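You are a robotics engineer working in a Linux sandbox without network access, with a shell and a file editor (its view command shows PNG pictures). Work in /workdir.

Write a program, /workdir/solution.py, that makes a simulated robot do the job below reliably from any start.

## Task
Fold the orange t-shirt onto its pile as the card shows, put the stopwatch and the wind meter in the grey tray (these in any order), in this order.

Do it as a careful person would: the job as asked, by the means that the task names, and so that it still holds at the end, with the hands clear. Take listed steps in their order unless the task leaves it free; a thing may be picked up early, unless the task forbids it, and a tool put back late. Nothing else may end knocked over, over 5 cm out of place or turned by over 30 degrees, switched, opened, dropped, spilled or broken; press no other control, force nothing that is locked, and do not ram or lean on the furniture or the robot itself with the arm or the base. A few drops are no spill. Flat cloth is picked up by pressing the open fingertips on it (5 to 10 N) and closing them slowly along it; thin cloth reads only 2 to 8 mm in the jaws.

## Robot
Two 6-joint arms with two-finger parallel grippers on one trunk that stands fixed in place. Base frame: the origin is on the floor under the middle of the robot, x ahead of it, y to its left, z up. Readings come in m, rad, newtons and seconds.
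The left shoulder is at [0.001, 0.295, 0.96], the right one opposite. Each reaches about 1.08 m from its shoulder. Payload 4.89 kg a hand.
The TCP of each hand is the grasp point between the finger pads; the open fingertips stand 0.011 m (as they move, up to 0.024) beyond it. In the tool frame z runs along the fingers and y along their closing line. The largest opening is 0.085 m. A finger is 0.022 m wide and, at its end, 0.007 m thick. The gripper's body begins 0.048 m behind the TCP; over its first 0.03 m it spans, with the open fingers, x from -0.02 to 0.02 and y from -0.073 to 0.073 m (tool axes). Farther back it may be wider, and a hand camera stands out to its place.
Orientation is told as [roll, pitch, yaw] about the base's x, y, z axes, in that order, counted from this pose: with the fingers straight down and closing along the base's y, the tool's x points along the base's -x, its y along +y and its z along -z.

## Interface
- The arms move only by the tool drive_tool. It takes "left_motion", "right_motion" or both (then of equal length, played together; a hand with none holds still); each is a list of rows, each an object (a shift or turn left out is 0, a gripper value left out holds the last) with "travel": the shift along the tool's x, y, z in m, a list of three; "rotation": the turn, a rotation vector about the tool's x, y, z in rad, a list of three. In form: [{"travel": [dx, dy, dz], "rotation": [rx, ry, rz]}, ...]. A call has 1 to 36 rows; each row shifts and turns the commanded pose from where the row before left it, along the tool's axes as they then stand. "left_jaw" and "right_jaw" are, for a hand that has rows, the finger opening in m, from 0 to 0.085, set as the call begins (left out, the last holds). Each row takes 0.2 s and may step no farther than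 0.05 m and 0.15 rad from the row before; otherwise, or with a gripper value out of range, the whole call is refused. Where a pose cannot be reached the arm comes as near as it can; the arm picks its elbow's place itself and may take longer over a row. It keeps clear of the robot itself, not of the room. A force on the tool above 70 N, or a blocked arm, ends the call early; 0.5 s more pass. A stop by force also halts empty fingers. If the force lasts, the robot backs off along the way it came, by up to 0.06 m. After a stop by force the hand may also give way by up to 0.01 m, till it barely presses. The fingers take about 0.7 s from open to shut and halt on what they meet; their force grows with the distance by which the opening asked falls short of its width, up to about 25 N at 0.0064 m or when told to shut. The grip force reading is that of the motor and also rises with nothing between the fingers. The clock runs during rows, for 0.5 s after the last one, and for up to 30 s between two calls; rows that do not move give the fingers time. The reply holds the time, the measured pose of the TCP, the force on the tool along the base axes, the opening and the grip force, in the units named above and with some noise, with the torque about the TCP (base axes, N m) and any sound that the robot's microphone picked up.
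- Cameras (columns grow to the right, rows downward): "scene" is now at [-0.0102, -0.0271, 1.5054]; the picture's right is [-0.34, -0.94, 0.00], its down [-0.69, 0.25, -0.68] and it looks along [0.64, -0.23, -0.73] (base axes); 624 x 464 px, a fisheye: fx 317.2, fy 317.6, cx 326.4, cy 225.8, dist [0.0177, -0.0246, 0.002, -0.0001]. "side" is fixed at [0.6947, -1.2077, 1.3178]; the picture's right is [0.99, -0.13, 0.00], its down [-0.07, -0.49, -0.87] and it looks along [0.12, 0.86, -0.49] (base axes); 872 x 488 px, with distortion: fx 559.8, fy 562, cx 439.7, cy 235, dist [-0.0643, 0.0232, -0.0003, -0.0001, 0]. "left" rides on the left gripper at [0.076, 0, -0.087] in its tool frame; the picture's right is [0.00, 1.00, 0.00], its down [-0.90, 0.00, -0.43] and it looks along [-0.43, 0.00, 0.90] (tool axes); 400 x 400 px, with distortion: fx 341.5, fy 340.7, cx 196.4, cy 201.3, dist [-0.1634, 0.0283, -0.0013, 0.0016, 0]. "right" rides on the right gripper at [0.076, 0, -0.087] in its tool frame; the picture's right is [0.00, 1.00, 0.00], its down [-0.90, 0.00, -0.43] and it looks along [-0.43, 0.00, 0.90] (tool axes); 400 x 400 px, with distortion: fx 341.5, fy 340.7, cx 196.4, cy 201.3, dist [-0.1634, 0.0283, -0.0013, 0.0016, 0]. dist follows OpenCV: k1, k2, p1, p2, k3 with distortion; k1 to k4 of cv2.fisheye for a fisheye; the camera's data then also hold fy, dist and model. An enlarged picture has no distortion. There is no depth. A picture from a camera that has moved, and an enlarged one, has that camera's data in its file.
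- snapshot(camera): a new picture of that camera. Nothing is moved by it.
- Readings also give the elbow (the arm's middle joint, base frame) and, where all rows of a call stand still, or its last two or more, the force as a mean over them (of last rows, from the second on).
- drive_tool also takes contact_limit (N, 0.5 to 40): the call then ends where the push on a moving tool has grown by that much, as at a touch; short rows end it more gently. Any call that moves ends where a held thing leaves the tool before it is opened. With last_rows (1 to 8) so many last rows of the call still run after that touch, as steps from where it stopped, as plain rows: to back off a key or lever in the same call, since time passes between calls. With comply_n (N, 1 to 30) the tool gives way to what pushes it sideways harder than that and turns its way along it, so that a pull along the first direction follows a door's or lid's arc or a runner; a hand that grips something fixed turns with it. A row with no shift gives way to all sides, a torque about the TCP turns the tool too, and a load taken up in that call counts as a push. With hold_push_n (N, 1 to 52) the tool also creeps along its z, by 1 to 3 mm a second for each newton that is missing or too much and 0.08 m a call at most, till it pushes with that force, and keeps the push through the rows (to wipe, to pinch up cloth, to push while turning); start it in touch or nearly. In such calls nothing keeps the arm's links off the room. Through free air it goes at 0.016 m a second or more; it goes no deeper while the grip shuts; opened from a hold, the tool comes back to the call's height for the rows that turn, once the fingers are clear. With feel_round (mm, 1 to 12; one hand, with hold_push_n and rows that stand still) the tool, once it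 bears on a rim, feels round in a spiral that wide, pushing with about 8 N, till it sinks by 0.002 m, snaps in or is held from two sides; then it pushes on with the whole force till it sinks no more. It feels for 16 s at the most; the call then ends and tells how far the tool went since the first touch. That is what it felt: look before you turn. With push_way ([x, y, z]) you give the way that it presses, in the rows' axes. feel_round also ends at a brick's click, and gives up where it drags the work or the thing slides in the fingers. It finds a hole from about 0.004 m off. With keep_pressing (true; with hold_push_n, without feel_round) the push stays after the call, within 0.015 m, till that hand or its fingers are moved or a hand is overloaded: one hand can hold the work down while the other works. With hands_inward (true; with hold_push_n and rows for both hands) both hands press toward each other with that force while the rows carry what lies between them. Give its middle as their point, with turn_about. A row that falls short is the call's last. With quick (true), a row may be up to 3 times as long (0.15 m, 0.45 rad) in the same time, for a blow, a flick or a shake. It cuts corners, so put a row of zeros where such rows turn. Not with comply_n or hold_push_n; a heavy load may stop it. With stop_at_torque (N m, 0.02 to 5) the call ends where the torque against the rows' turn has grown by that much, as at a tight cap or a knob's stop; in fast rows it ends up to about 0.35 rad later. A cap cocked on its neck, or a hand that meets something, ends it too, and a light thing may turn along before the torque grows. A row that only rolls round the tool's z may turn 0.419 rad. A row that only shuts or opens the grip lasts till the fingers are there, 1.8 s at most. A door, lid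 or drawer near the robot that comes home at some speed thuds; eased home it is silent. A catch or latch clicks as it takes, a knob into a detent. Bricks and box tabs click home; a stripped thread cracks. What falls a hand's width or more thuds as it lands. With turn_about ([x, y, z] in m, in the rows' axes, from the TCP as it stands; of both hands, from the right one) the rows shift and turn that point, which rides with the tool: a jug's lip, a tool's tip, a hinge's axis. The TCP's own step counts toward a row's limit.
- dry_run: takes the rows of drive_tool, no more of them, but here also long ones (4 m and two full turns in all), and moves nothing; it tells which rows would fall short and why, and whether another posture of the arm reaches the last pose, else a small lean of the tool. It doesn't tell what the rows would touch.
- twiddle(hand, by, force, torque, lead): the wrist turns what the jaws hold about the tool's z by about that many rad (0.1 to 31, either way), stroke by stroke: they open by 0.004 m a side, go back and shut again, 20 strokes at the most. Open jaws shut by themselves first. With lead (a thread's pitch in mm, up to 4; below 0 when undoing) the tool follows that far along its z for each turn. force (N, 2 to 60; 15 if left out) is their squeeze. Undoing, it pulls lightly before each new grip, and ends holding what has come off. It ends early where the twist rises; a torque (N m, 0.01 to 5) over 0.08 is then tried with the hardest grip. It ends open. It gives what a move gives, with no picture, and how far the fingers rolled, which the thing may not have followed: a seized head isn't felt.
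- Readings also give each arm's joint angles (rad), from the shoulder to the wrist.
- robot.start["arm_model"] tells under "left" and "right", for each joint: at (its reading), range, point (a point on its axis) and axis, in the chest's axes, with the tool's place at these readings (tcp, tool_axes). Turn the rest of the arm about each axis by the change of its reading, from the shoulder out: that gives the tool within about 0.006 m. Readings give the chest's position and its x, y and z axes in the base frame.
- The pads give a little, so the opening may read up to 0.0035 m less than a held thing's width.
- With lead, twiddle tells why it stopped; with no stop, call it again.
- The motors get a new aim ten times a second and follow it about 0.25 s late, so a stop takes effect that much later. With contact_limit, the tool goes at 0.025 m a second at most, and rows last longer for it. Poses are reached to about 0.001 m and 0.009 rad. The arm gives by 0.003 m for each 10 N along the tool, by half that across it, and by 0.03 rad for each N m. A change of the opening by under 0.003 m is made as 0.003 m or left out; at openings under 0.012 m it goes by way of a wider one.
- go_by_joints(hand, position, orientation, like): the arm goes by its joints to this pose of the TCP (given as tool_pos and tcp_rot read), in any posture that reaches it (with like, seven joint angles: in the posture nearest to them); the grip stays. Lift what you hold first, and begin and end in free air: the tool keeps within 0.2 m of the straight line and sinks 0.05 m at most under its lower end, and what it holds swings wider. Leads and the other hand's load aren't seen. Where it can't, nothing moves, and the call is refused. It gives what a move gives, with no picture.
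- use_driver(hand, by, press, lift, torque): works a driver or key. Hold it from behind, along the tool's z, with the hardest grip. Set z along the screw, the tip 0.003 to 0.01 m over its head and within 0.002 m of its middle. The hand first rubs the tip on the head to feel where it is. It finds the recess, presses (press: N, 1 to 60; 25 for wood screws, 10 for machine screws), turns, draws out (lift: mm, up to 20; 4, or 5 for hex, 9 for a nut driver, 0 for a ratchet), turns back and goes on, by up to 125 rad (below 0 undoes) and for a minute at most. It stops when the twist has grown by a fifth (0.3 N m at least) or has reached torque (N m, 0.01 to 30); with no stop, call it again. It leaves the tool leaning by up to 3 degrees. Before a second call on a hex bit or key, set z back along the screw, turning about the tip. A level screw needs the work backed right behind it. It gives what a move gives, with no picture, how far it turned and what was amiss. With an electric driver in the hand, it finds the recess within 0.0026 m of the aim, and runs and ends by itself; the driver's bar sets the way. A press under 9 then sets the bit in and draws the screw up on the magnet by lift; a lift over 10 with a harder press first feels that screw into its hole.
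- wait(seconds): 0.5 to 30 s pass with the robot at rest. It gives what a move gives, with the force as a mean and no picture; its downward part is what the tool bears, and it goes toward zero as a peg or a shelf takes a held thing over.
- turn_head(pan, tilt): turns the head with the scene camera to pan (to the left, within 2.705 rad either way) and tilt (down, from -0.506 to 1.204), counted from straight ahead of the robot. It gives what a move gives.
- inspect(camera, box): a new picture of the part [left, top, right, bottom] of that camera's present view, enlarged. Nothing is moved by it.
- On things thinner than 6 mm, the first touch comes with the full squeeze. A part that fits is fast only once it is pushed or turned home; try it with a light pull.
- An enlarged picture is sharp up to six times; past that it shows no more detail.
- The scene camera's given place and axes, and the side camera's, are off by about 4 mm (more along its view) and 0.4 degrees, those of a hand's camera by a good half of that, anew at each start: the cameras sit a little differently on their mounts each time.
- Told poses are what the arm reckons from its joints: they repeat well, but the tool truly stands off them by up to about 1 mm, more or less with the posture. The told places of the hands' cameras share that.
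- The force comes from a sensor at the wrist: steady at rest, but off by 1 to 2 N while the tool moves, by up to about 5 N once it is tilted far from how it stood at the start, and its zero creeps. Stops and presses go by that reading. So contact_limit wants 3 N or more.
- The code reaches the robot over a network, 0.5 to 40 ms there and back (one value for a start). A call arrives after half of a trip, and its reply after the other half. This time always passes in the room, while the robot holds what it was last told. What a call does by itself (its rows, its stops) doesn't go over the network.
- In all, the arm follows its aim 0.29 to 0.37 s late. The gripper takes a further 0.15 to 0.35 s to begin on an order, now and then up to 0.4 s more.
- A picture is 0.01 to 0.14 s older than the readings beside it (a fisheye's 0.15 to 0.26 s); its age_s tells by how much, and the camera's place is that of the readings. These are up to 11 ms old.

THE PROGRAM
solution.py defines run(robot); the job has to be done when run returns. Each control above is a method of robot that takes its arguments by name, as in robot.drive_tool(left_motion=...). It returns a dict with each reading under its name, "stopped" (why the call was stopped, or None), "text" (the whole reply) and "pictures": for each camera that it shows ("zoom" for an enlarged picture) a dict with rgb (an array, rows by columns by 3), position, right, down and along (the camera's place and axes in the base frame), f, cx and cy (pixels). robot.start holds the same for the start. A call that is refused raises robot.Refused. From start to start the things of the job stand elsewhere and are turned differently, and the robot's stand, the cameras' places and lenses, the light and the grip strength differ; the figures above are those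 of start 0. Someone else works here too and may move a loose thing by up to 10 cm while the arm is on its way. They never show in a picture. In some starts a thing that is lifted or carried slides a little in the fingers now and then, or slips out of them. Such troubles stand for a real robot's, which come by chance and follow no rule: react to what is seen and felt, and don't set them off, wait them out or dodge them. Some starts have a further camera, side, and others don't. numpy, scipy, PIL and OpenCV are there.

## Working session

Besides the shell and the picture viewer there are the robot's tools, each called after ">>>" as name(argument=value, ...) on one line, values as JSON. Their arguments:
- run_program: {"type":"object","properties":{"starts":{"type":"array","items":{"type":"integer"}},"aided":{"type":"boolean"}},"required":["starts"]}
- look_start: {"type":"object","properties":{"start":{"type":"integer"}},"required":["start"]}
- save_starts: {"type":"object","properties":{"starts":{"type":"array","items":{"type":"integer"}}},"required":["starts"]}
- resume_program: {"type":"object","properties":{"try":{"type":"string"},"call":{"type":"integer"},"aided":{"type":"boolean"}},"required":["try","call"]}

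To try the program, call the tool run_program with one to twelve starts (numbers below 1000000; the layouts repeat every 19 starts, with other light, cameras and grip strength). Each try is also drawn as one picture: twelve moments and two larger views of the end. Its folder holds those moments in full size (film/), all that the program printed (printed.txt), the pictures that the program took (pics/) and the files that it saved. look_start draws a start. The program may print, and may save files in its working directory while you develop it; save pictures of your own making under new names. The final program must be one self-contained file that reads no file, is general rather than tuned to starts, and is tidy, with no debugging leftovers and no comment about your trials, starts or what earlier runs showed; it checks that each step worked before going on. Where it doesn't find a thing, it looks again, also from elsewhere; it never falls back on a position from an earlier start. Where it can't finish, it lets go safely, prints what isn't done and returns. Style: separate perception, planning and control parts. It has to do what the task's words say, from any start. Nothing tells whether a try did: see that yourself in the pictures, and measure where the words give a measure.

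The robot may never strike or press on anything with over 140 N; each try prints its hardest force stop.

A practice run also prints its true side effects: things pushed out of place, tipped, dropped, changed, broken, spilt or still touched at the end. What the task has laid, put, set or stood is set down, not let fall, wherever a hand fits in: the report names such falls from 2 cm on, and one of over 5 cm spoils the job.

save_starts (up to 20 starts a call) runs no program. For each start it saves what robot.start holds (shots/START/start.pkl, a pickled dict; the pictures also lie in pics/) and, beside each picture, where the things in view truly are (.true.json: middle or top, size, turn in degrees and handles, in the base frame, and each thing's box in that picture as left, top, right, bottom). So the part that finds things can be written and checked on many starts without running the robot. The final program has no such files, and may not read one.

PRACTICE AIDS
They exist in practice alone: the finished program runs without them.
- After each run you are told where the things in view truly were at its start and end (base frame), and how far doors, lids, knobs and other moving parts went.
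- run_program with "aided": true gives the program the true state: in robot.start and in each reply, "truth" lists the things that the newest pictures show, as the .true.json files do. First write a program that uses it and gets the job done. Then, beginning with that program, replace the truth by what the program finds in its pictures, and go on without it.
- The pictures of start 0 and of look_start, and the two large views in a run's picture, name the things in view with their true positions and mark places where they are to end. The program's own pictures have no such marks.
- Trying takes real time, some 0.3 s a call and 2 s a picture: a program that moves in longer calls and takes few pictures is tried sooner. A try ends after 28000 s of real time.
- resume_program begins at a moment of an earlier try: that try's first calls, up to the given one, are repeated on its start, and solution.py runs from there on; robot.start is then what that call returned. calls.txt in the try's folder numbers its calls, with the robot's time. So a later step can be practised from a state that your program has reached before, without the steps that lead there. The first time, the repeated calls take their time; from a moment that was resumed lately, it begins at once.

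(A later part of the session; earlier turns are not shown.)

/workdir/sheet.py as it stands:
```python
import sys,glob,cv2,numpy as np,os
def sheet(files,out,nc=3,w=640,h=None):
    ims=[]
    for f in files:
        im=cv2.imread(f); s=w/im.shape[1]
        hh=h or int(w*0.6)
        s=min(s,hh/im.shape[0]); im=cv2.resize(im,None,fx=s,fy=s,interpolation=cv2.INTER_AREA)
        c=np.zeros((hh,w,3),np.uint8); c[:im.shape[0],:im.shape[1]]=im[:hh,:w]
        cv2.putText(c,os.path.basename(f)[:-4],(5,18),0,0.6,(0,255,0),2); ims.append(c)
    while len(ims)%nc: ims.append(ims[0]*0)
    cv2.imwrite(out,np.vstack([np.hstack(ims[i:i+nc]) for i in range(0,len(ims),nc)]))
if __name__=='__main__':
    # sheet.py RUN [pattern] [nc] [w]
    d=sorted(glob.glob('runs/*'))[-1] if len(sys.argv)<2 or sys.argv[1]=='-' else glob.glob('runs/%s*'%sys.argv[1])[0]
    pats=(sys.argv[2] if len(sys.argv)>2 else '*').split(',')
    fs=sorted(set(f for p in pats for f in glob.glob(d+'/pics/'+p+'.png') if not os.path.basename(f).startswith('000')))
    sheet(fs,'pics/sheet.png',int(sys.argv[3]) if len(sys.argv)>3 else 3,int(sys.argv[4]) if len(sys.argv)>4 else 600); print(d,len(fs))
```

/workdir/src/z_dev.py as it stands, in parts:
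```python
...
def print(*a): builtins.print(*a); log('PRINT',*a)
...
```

View /tmp/a.png

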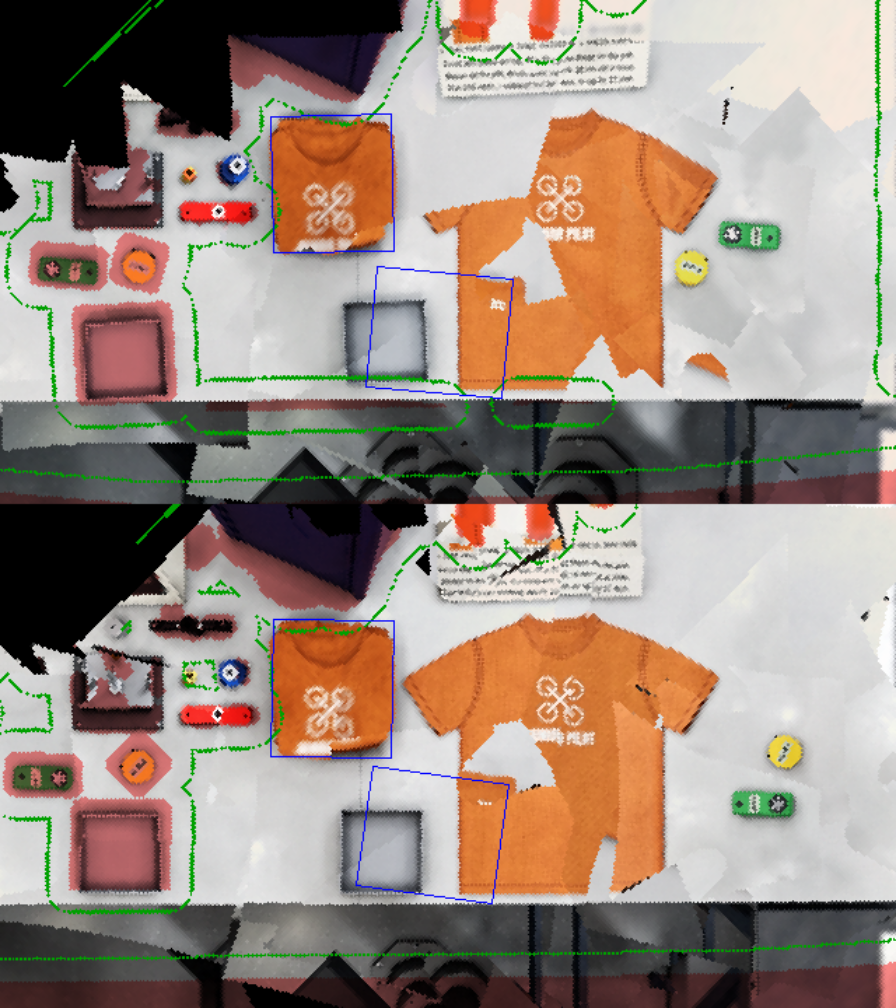

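```bash
cd /workdir; for r in 24 44 28 29 31 33 34 73 37; do echo == $r; grep -E "^(FOLD|TRUE|FOUND pile|PUSH|LAYOUT)" runs/027_start$r/log.txt | tail -n +2 | grep -v "^FOUND pile.*m_1[12]$" | sed -E 's/\[\[.*\], \[/[/; s/m_[0-9]+//' | cut -c1-120; done
```

```text
== 24
LAYOUT [0.854, 0.035, 0] -1 left [0.789, 0.406, 2] ('right', 'left') cpu 14
FOLD  [0.846, 0.033, 1] L 0.482 W 0.189 out 0.019 
FOUND pile [0.788, 0.405, 0] err [-3. -2.] -2 top [0.791, 0.407, 2] low [0.8, 0.413, 0] 
FOLD  [0.788, 0.404, 0] L 0.220 W 0.195 out 0.004 
FOLD  [0.784, 0.41, 0] L 0.242 W 0.206 out 0.008 
TRUE  top 0.033 [-13.   5.] [112, 6, 2]]
PUSH  wall 0.0 off -0.000 to [0.967, 0.409, 0] slack 0.066
FOUND pile [0.958, 0.417, 0] err [-1.  4.] -3 top [0.959, 0.414, 3] low [0.967, 0.42, 0] 
TRUE  top 0.033 [-3.  5.] [122, 5, -1]]
== 44
LAYOUT [0.854, 0.14, 0] 1 left [0.845, 0.413, 1] ('right', 'left') cpu 11
FOLD  [0.859, 0.155, 2] L 0.487 W 0.189 out 0.003 
FOUND pile [0.965, 0.417, 0] err [-4.  4.] -1 top [0.968, 0.413, 1] low [0.976, 0.417, -1] 
FOUND pile [0.851, 0.407, 2] err [-3. -3.] -0 top [0.853, 0.41, 2] low [0.862, 0.416, 0] 
FOLD  [0.851, 0.406, 2] L 0.223 W 0.199 out 0.002 
FOLD  [0.848, 0.401, 3] L 0.247 W 0.202 out 0.006 
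TRUE  top 0.035 [-14.  -8.] [113, -10, 2]]
PUSH  wall 0.0 off 0.006 to [0.965, 0.417, 0] slack 0.066
FOUND pile [0.955, 0.415, 4] err [-0. -7.] 0 top [0.955, 0.422, 3] low [0.964, 0.428, 1] 
TRUE  top 0.035 [-5. -8.] [124, -9, -1]]
== 28
FOUND pile [0.964, 0.408, 1] err [-4. -0.] 0 top [0.968, 0.408, 1] low [0.976, 0.412, -1] 
LAYOUT [0.854, 0.035, 0] -1 left [0.784, 0.405, 1] ('right', 'left') cpu 14
FOLD  [0.849, 0.033, 1] L 0.487 W 0.189 out 0.003 
FOUND pile [0.964, 0.408, 1] err [-4. -0.] 0 top [0.968, 0.408, 1] low [0.976, 0.412, -1] 
FOUND pile [0.791, 0.401, 1] err [-0. -3.] -0 top [0.791, 0.404, 1] low [0.8, 0.408, -2] 
FOLD  [0.791, 0.401, 0] L 0.223 W 0.196 out 0.003 
FOLD  [0.79, 0.407, 0] L 0.246 W 0.210 out 0.020 
TRUE  top 0.040 [-10.   4.] [117, -6, 2]]
PUSH  wall 0.0 off -0.001 to [0.964, 0.408, 1] slack 0.066
FOUND pile [0.961, 0.414, 2] err [6. 1.] -1 top [0.955, 0.413, 3] low [0.964, 0.419, 1] 
TRUE  top 0.040 [3. 4.] [129, -5, -10]]
== 29
LAYOUT [0.854, 0.105, 0] -1 left [0.812, 0.406, 1] ('right', 'left') cpu 12
FOLD  [0.847, 0.102, 2] L 0.481 W 0.188 out 0.006 
FOUND pile [0.81, 0.402, 0] err [-5. -2.] -1 top [0.815, 0.403, 1] low [0.824, 0.408, -1] 
FOLD  [0.81, 0.402, 2] L 0.226 W 0.200 out 0.003 
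FOLD  [0.806, 0.403, 3] L 0.255 W 0.210 out 0.006 
TRUE  top 0.038 [-17.   4.] [120, -2, 2]]
PUSH  wall 0.0 off 0.000 to [0.963, 0.407, 0] slack 0.066
FOUND pile [0.95, 0.411, 5] err [-4. -1.] 2 top [0.954, 0.411, 3] low [0.962, 0.418, 1] 
TRUE  top 0.038 [-9.  4.] [127, -3, -4]]
PUSH  wall 0.0 off 0.055 to [0.963, 0.41, 3] slack 0.066
FOUND pile [0.955, 0.411, 5] err [-4. -1.] 2 top [0.959, 0.412, 3] low [0.967, 0.418, 1] 
TRUE  top 0.038 [-9.  4.] [127, -3, -5]]
== 31
LAYOUT [0.854, 0.035, 0] -1 left [0.786, 0.417, 0] ('right', 'left') cpu 13
FOLD  [0.85, 0.039, 0] L 0.487 W 0.188 out 0.012 
FOUND pile [0.79, 0.404, 0] err [-1. -6.] -1 top [0.791, 0.41, 1] low [0.8, 0.414, -2] 
FOLD  [0.792, 0.404, 0] L 0.224 W 0.198 out 0.003 
FOLD  [0.788, 0.405, 0] L 0.249 W 0.207 out 0.004 
TRUE  top 0.036 [-11.  -1.] [116, -9, 2]]
PUSH  wall 0.0 off -0.002 to [0.966, 0.417, 1] slack 0.066
FOUND pile [0.889, 0.412, 1] err [10. -6.] -1 top [0.879, 0.418, 2] low [0.886, 0.423, -1] 
TRUE  top 0.035 [-6. -2.] [123, -9, -1]]
FOUND pile [0.881, 0.412, 1] err [ 2. -6.] -1 top [0.879, 0.418, 2] low [0.886, 0.423, -1] 
TRUE  top 0.035 [-6. -2.] [123, -9, -1]]
PUSH  wall 0.0 off 0.002 to [0.966, 0.417, 1] slack 0.066
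FOUND pile [0.958, 0.418, 3] err [ 2. -6.] -0 top [0.955, 0.424, 3] low [0.964, 0.43, 0] 
TRUE  top 0.035 [-2. -2.] [125, -9, -4]]
== 33
LAYOUT [0.854, 0.035, 0] -1 left [0.785, 0.409, 1] ('right', 'left') cpu 14
FOLD  [0.851, 0.038, 0] L 0.486 W 0.190 out 0.004 
FOUND pile [0.787, 0.405, -2] err [-1. -1.] -3 top [0.788, 0.405, 1] low [0.797, 0.409, -1] 
FOLD  [0.787, 0.404, 0] L 0.224 W 0.199 out 0.004 
FOLD  [0.782, 0.409, -1] L 0.247 W 0.204 out 0.007 
TRUE  top 0.033 [-13.   3.] [110, 1, 2]]
PUSH  wall 0.0 off -0.007 to [0.966, 0.412, 2] slack 0.066
FOUND pile [0.883, 0.411, -3] err [9. 3.] -5 top [0.873, 0.408, 2] low [0.881, 0.413, 0] 
TRUE  top 0.033 [-8.  3.] [117, 2, 2]]
FOUND pile [0.871, 0.412, 0] err [-2.  3.] -2 top [0.873, 0.408, 2] low [0.881, 0.413, 0] 
TRUE  top 0.033 [-8.  3.] [117, 2, 2]]
PUSH  wall 0.0 off -0.007 to [0.966, 0.412, 2] slack 0.066
FOUND pile [0.956, 0.413, 1] err [0. 4.] -3 top [0.955, 0.409, 4] low [0.965, 0.416, 2] 
TRUE  top 0.033 [-4.  3.] [123, 2, -1]]
== 34
FOUND pile [0.965, 0.409, 0] err [-1.  3.] -1 top [0.966, 0.406, 1] low [0.974, 0.41, -1] 
LAYOUT [0.854, 0.035, 0] -1 left [0.785, 0.408, 0] ('right', 'left') cpu 14
FOLD  [0.847, 0.031, 2] L 0.484 W 0.185 out 0.004 
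FOUND pile [0.965, 0.408, 1] err [-1.  2.] 0 top [0.966, 0.406, 1] low [0.974, 0.41, -1] 
FOUND pile [0.789, 0.4, 2] err [ 1. -5.] 1 top [0.788, 0.405, 1] low [0.8, 0.408, -2] 
FOLD  [0.789, 0.401, -2] L 0.227 W 0.199 out 0.007 
FOLD  [0.79, 0.402, 0] L 0.252 W 0.203 out 0.007 
TRUE  top 0.037 [-11.   0.] [124, -8, 0]]
PUSH  wall 0.0 off 0.001 to [0.965, 0.408, 1] slack 0.066
FOUND pile [0.963, 0.411, 4] err [ 7. -5.] 1 top [0.956, 0.416, 3] low [0.965, 0.421, 1] 
TRUE  top 0.037 [ 2. -0.] [132, -6, -15]]
== 73
LAYOUT [0.854, 0.035, 0] -1 left [0.784, 0.407, 0] ('right', 'left') cpu 13
FOLD  [0.851, 0.027, 1] L 0.489 W 0.188 out 0.004 
FOUND pile [0.79, 0.405, 0] err [-2. -1.] -1 top [0.792, 0.406, 1] low [0.801, 0.411, -1] 
FOLD  [0.791, 0.405, 0] L 0.225 W 0.199 out 0.003 
FOLD  [0.787, 0.411, 2] L 0.253 W 0.204 out 0.003 
TRUE  top 0.038 [-18.   7.] [115, 10, 2]]
PUSH  wall 0.0 off -0.000 to [0.964, 0.405, 0] slack 0.066
FOUND pile [0.955, 0.415, 1] err [-0.  5.] -2 top [0.955, 0.41, 3] low [0.963, 0.417, 1] 
TRUE  top 0.038 [-8.  7.] [125, 8, -3]]
== 37
FOUND pile [0.962, 0.414, -1] err [-3.  4.] -2 top [0.966, 0.41, 1] low [0.974, 0.414, -1] 
LAYOUT [0.854, 0.105, 0] -1 left [0.812, 0.415, -1] ('right', 'left') cpu 11
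FOLD  [0.842, 0.093, 3] L 0.486 W 0.186 out 0.013 
FOUND pile [0.962, 0.414, -1] err [-4.  4.] -2 top [0.966, 0.41, 1] low [0.974, 0.414, -1] 
FOUND pile [0.82, 0.405, 2] err [ 1. -4.] -0 top [0.82, 0.41, 2] low [0.829, 0.415, -1] 
FOLD  [0.818, 0.406, 0] L 0.222 W 0.198 out 0.003 
FOLD  [0.819, 0.408, -1] L 0.247 W 0.198 out 0.006 
TRUE  top 0.038 [-11.  -4.] [115, -16, 2]]
PUSH  wall 0.0 off 0.007 to [0.962, 0.414, -1] slack 0.066
FOUND pile [0.958, 0.415, 0] err [ 5. -8.] -3 top [0.953, 0.423, 3] low [0.961, 0.429, 0] 
TRUE  top 0.037 [-2. -5.] [126, -18, -4]]
```

```bash
cd /workdir; python3 -c "
exec(open('sheet.py').read())
import glob
f=[sorted(glob.glob('runs/027_start%d/m_*fold.png'%r))[-1] for r in (24,44,28,29,31,33,34,73,37,49,51,46)]
sheet(f,'/tmp/s.png',4,360,360)
f=[sorted(glob.glob('runs/027_start%d/m_*fold.png'%r))[0] for r in (24,28,31,37)]
sheet(f,'/tmp/s2.png',4,360,360)"
```

```text
runs/027_start73 31
```

View /tmp/s.png

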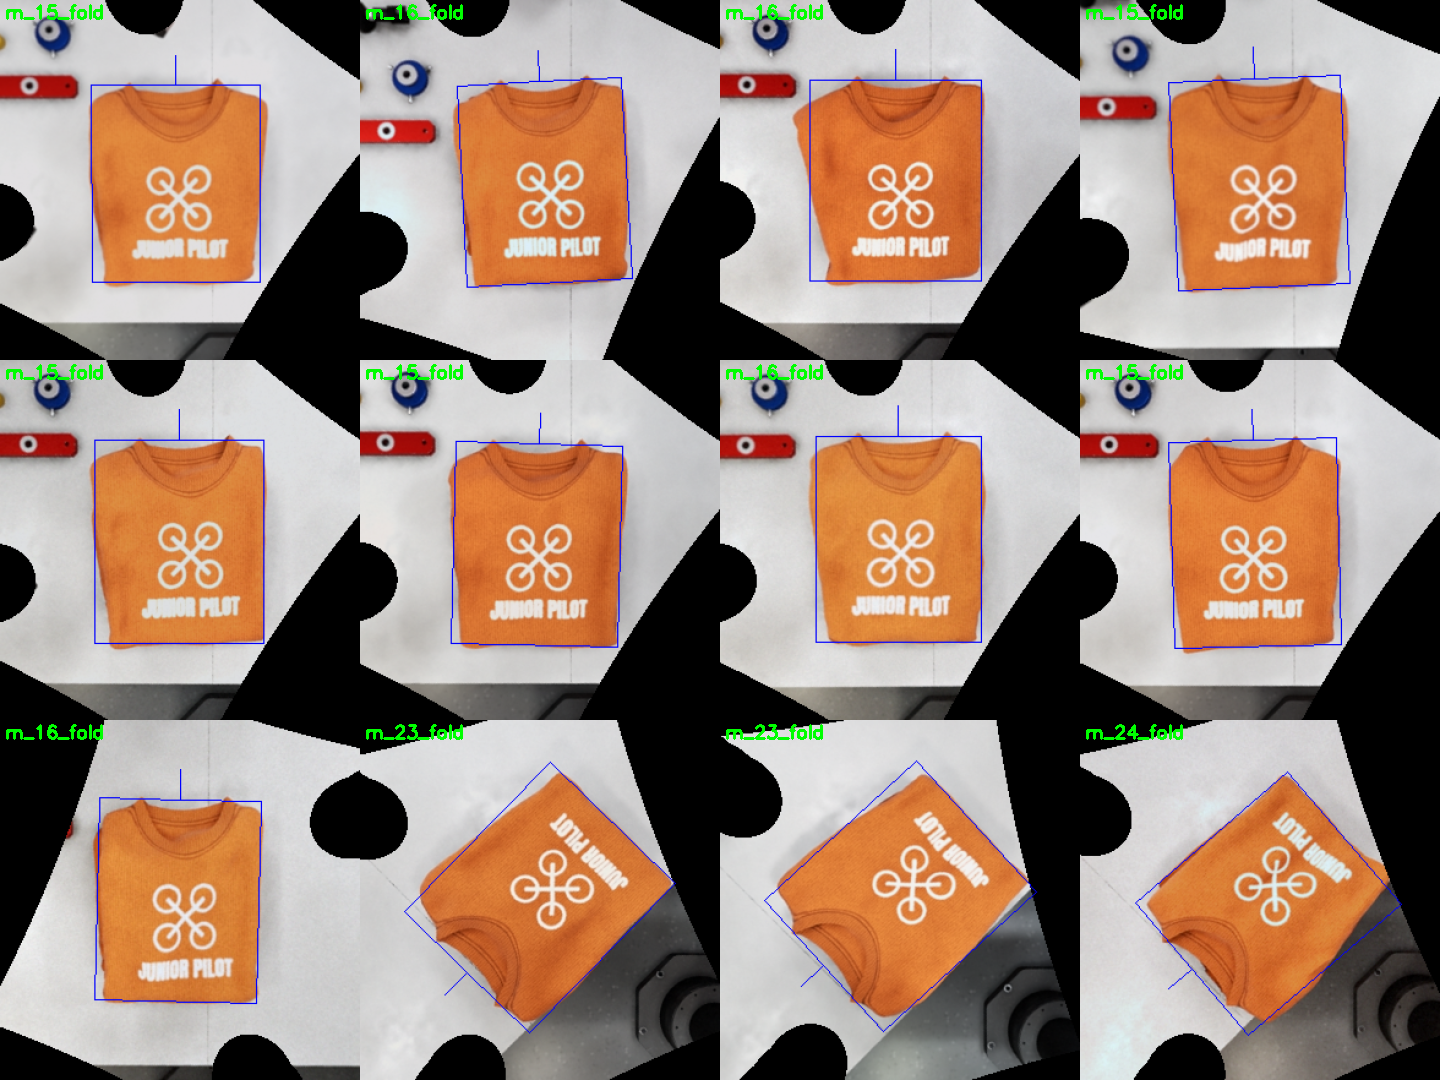

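View /tmp/s2.png

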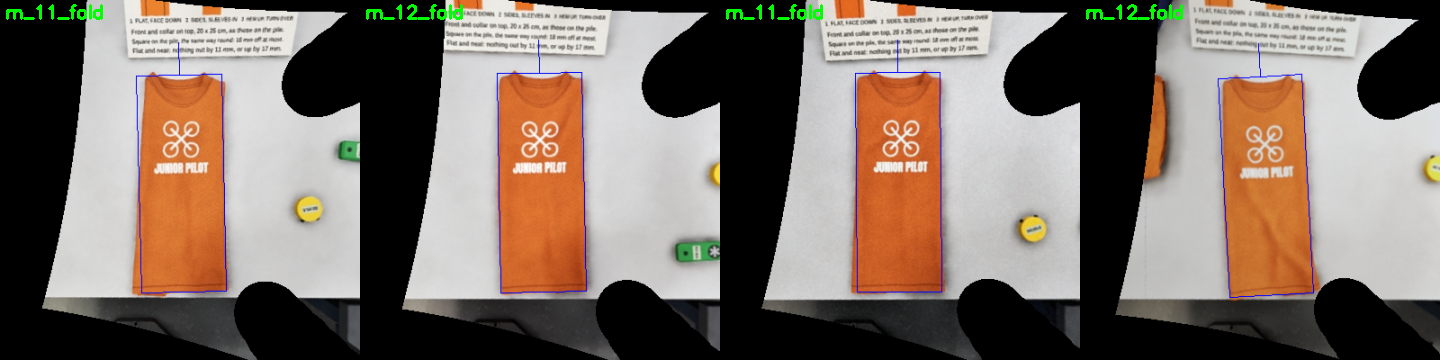

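```bash
cd /workdir; grep -E "lay_cloth<fold_onto|set_jaws<lay_cloth|pinch|pat" runs/027_start46/log.txt | tail -19 | sed -E "s/\[\('stopped'.*/STOP/" | cut -c1-190; grep -E "pat" runs/027_start28/log.txt | sed -E "s/\[\('stopped'.*/STOP/" | cut -c1-190; ls runs/027_start46/film runs/027_start28/film; python3 -c "
exec(open('sheet.py').read())
import glob
f=sorted(glob.glob('runs/027_start46/m_2[0-6]*.png')); print(f)
sheet([f[0],f[3],f[4],f[5],f[6],sorted(glob.glob('runs/027_start28/m_*pile.png'))[-1]],'/tmp/s.png',3,480,480)"
```

```text
travel<pinch t=273.8 r=1017 |l [0.767, 0.396, 0.895] F[-0.4, -0.2, 0.3] op 0.0605 g 0 |r [0.537, -0.11, 0.907] F[0.5, 0.1, 0.3] op 0.0601 g 0 
travel<pinch t=276.8 r=1023 |l [0.864, 0.332, 0.78] F[-0.1, 0.1, 0.0] op 0.0605 g 0 |r [0.759, 0.297, 0.782] F[0.6, 0.5, 0.2] op 0.0601 g 0 
pinch<pinch_both t=277.7 r=1030 |l [0.864, 0.332, 0.766] F[-0.5, -0.1, 0.6] op 0.0605 g 0 |r [0.761, 0.296, 0.767] F[0.5, 0.2, 0.7] op 0.0601 g 0 
set_jaws<pinch t=283.6 r=1205 |l [0.864, 0.333, 0.769] F[0.9, -0.5, 4.7] op 0.0076 g 15 |r [0.764, 0.297, 0.769] F[0.3, 1.3, 6.8] op 0.0065 g 16 
lay_cloth<fold_onto_pile t=284.6 r=1236 |l [0.863, 0.331, 0.811] F[-0.8, -0.1, -0.8] op 0.0076 g 14 |r [0.76, 0.293, 0.806] F[1.4, 0.7, -0.2] op 0.0061 g 15 
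lay_cloth<fold_onto_pile t=291.7 r=1431 |l [0.385, 0.686, 1.085] F[0.9, 0.2, -0.8] op 0.0076 g 13 |r [0.301, 0.603, 1.076] F[2.6, 1.4, -1.3] op 0.0050 g 38 
lay_cloth<fold_onto_pile t=296.1 r=1549 |l [0.557, 0.503, 0.809] F[3.1, 4.1, -0.3] op 0.0072 g 13 |r [0.484, 0.432, 0.808] F[0.4, 0.6, -1.4] op 0.0047 g 38 
set_jaws<lay_cloth t=297.6 r=1590 |l [0.557, 0.504, 0.809] F[4.1, 4.4, -0.4] op 0.0245 g 0 |r [0.484, 0.432, 0.807] F[-0.3, -0.1, -1.9] op 0.0241 g 0 
lay_cloth<fold_onto_pile t=299.6 r=1619 |l [0.593, 0.467, 0.899] F[3.0, 2.6, -0.3] op 0.0245 g 0 |r [0.52, 0.393, 0.898] F[-0.2, -0.6, -1.5] op 0.0241 g 0 
travel<pat t=308.2 r=1633 |l [0.422, 0.538, 0.877] F[0.9, 0.3, 0.3] op 0.0605 g 0 |r [0.41, -0.649, 1.088] F[0.7, -0.1, -0.5] op 0.0853 g 0 
travel<pat t=311.5 r=1638 |l [0.378, 0.556, 0.858] F[-0.3, -0.1, 0.6] op 0.0605 g 0 |r [0.213, -0.811, 1.16] F[0.4, -0.2, 0.2] op 0.0853 g 0 
pat<fold_onto_pile t=312.6 r=1648 |l [0.378, 0.556, 0.834] F[-0.5, -0.3, -0.2] op 0.0605 g 0 
feel<pat t=314.5 r=1717 |l [0.379, 0.557, 0.812] F[-0.5, -0.3, 2.6] op 0.0605 g 0 STOP
feel<pat t=315.6 r=1761 |l [0.379, 0.558, 0.81] F[0.2, -0.7, 4.8] op 0.0608 g 1 STOP
pat<fold_onto_pile t=316.9 r=1794 |l [0.378, 0.556, 0.858] F[-0.6, 0.1, -0.6] op 0.0605 g 0 
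pat<fold_onto_pile t=318.4 r=1801 |l [0.444, 0.61, 0.834] F[-0.4, 0.1, 0.0] op 0.0605 g 0 
feel<pat t=320.4 r=1854 |l [0.444, 0.609, 0.809] F[-0.4, -0.4, 2.6] op 0.0605 g 0 STOP
feel<pat t=321.5 r=1888 |l [0.444, 0.609, 0.808] F[-0.7, 0.0, 4.5] op 0.0605 g 0 STOP
pat<fold_onto_pile t=322.8 r=1916 |l [0.444, 0.609, 0.858] F[-0.4, 0.1, -0.3] op 0.0605 g 0 
travel<pat t=242.0 r=1451 |l [0.822, 0.215, 0.858] F[-0.4, -0.1, 0.6] op 0.0600 g 0 |r [0.212, -0.812, 1.157] F[-0.3, 0.2, 0.2] op 0.0852 g 0 
pat<fold_onto_pile t=243.1 r=1462 |l [0.822, 0.213, 0.834] F[-0.5, 0.0, 0.5] op 0.0600 g 0 
feel<pat t=245.3 r=1503 |l [0.822, 0.214, 0.81] F[-1.0, -0.3, 2.6] op 0.0604 g 0 STOP
feel<pat t=246.6 r=1539 |l [0.822, 0.214, 0.81] F[-1.4, -0.1, 3.1] op 0.0604 g 2 STOP
pat<fold_onto_pile t=247.9 r=1572 |l [0.822, 0.214, 0.857] F[-0.7, 0.3, -1.1] op 0.0600 g 0 
pat<fold_onto_pile t=249.5 r=1576 |l [0.823, 0.129, 0.834] F[-0.4, 0.4, 0.7] op 0.0600 g 0 
feel<pat t=251.7 r=1628 |l [0.823, 0.13, 0.809] F[-0.7, -0.6, 3.1] op 0.0600 g 0 STOP
feel<pat t=252.9 r=1675 |l [0.823, 0.13, 0.808] F[-1.4, -0.8, 3.7] op 0.0600 g 0 STOP
pat<fold_onto_pile t=254.2 r=1706 |l [0.823, 0.13, 0.857] F[-0.6, 0.6, -1.3] op 0.0600 g 0 
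runs/027_start28/film:
00_0s.png
01_11s.png
02_37s.png
03_68s.png
04_102s.png
05_126s.png
06_178s.png
07_215s.png
08_257s.png
09_306s.png
10_380s.png
11_426s.png

runs/027_start46/film:
00_0s.png
01_12s.png
02_32s.png
03_62s.png
04_91s.png
05_116s.png
06_156s.png
07_188s.png
08_221s.png
09_265s.png
10_334s.png
11_379s.png
runs/027_start73 31
['runs/027_start46/m_20_fold.png', 'runs/027_start46/m_21_pile.png', 'runs/027_start46/m_22_pile.png', 'runs/027_start46/m_23_fold.png', 'runs/027_start46/m_24_fold.png', 'runs/027_start46/m_25_pile.png', 'runs/027_start46/m_26_pile.png']
```

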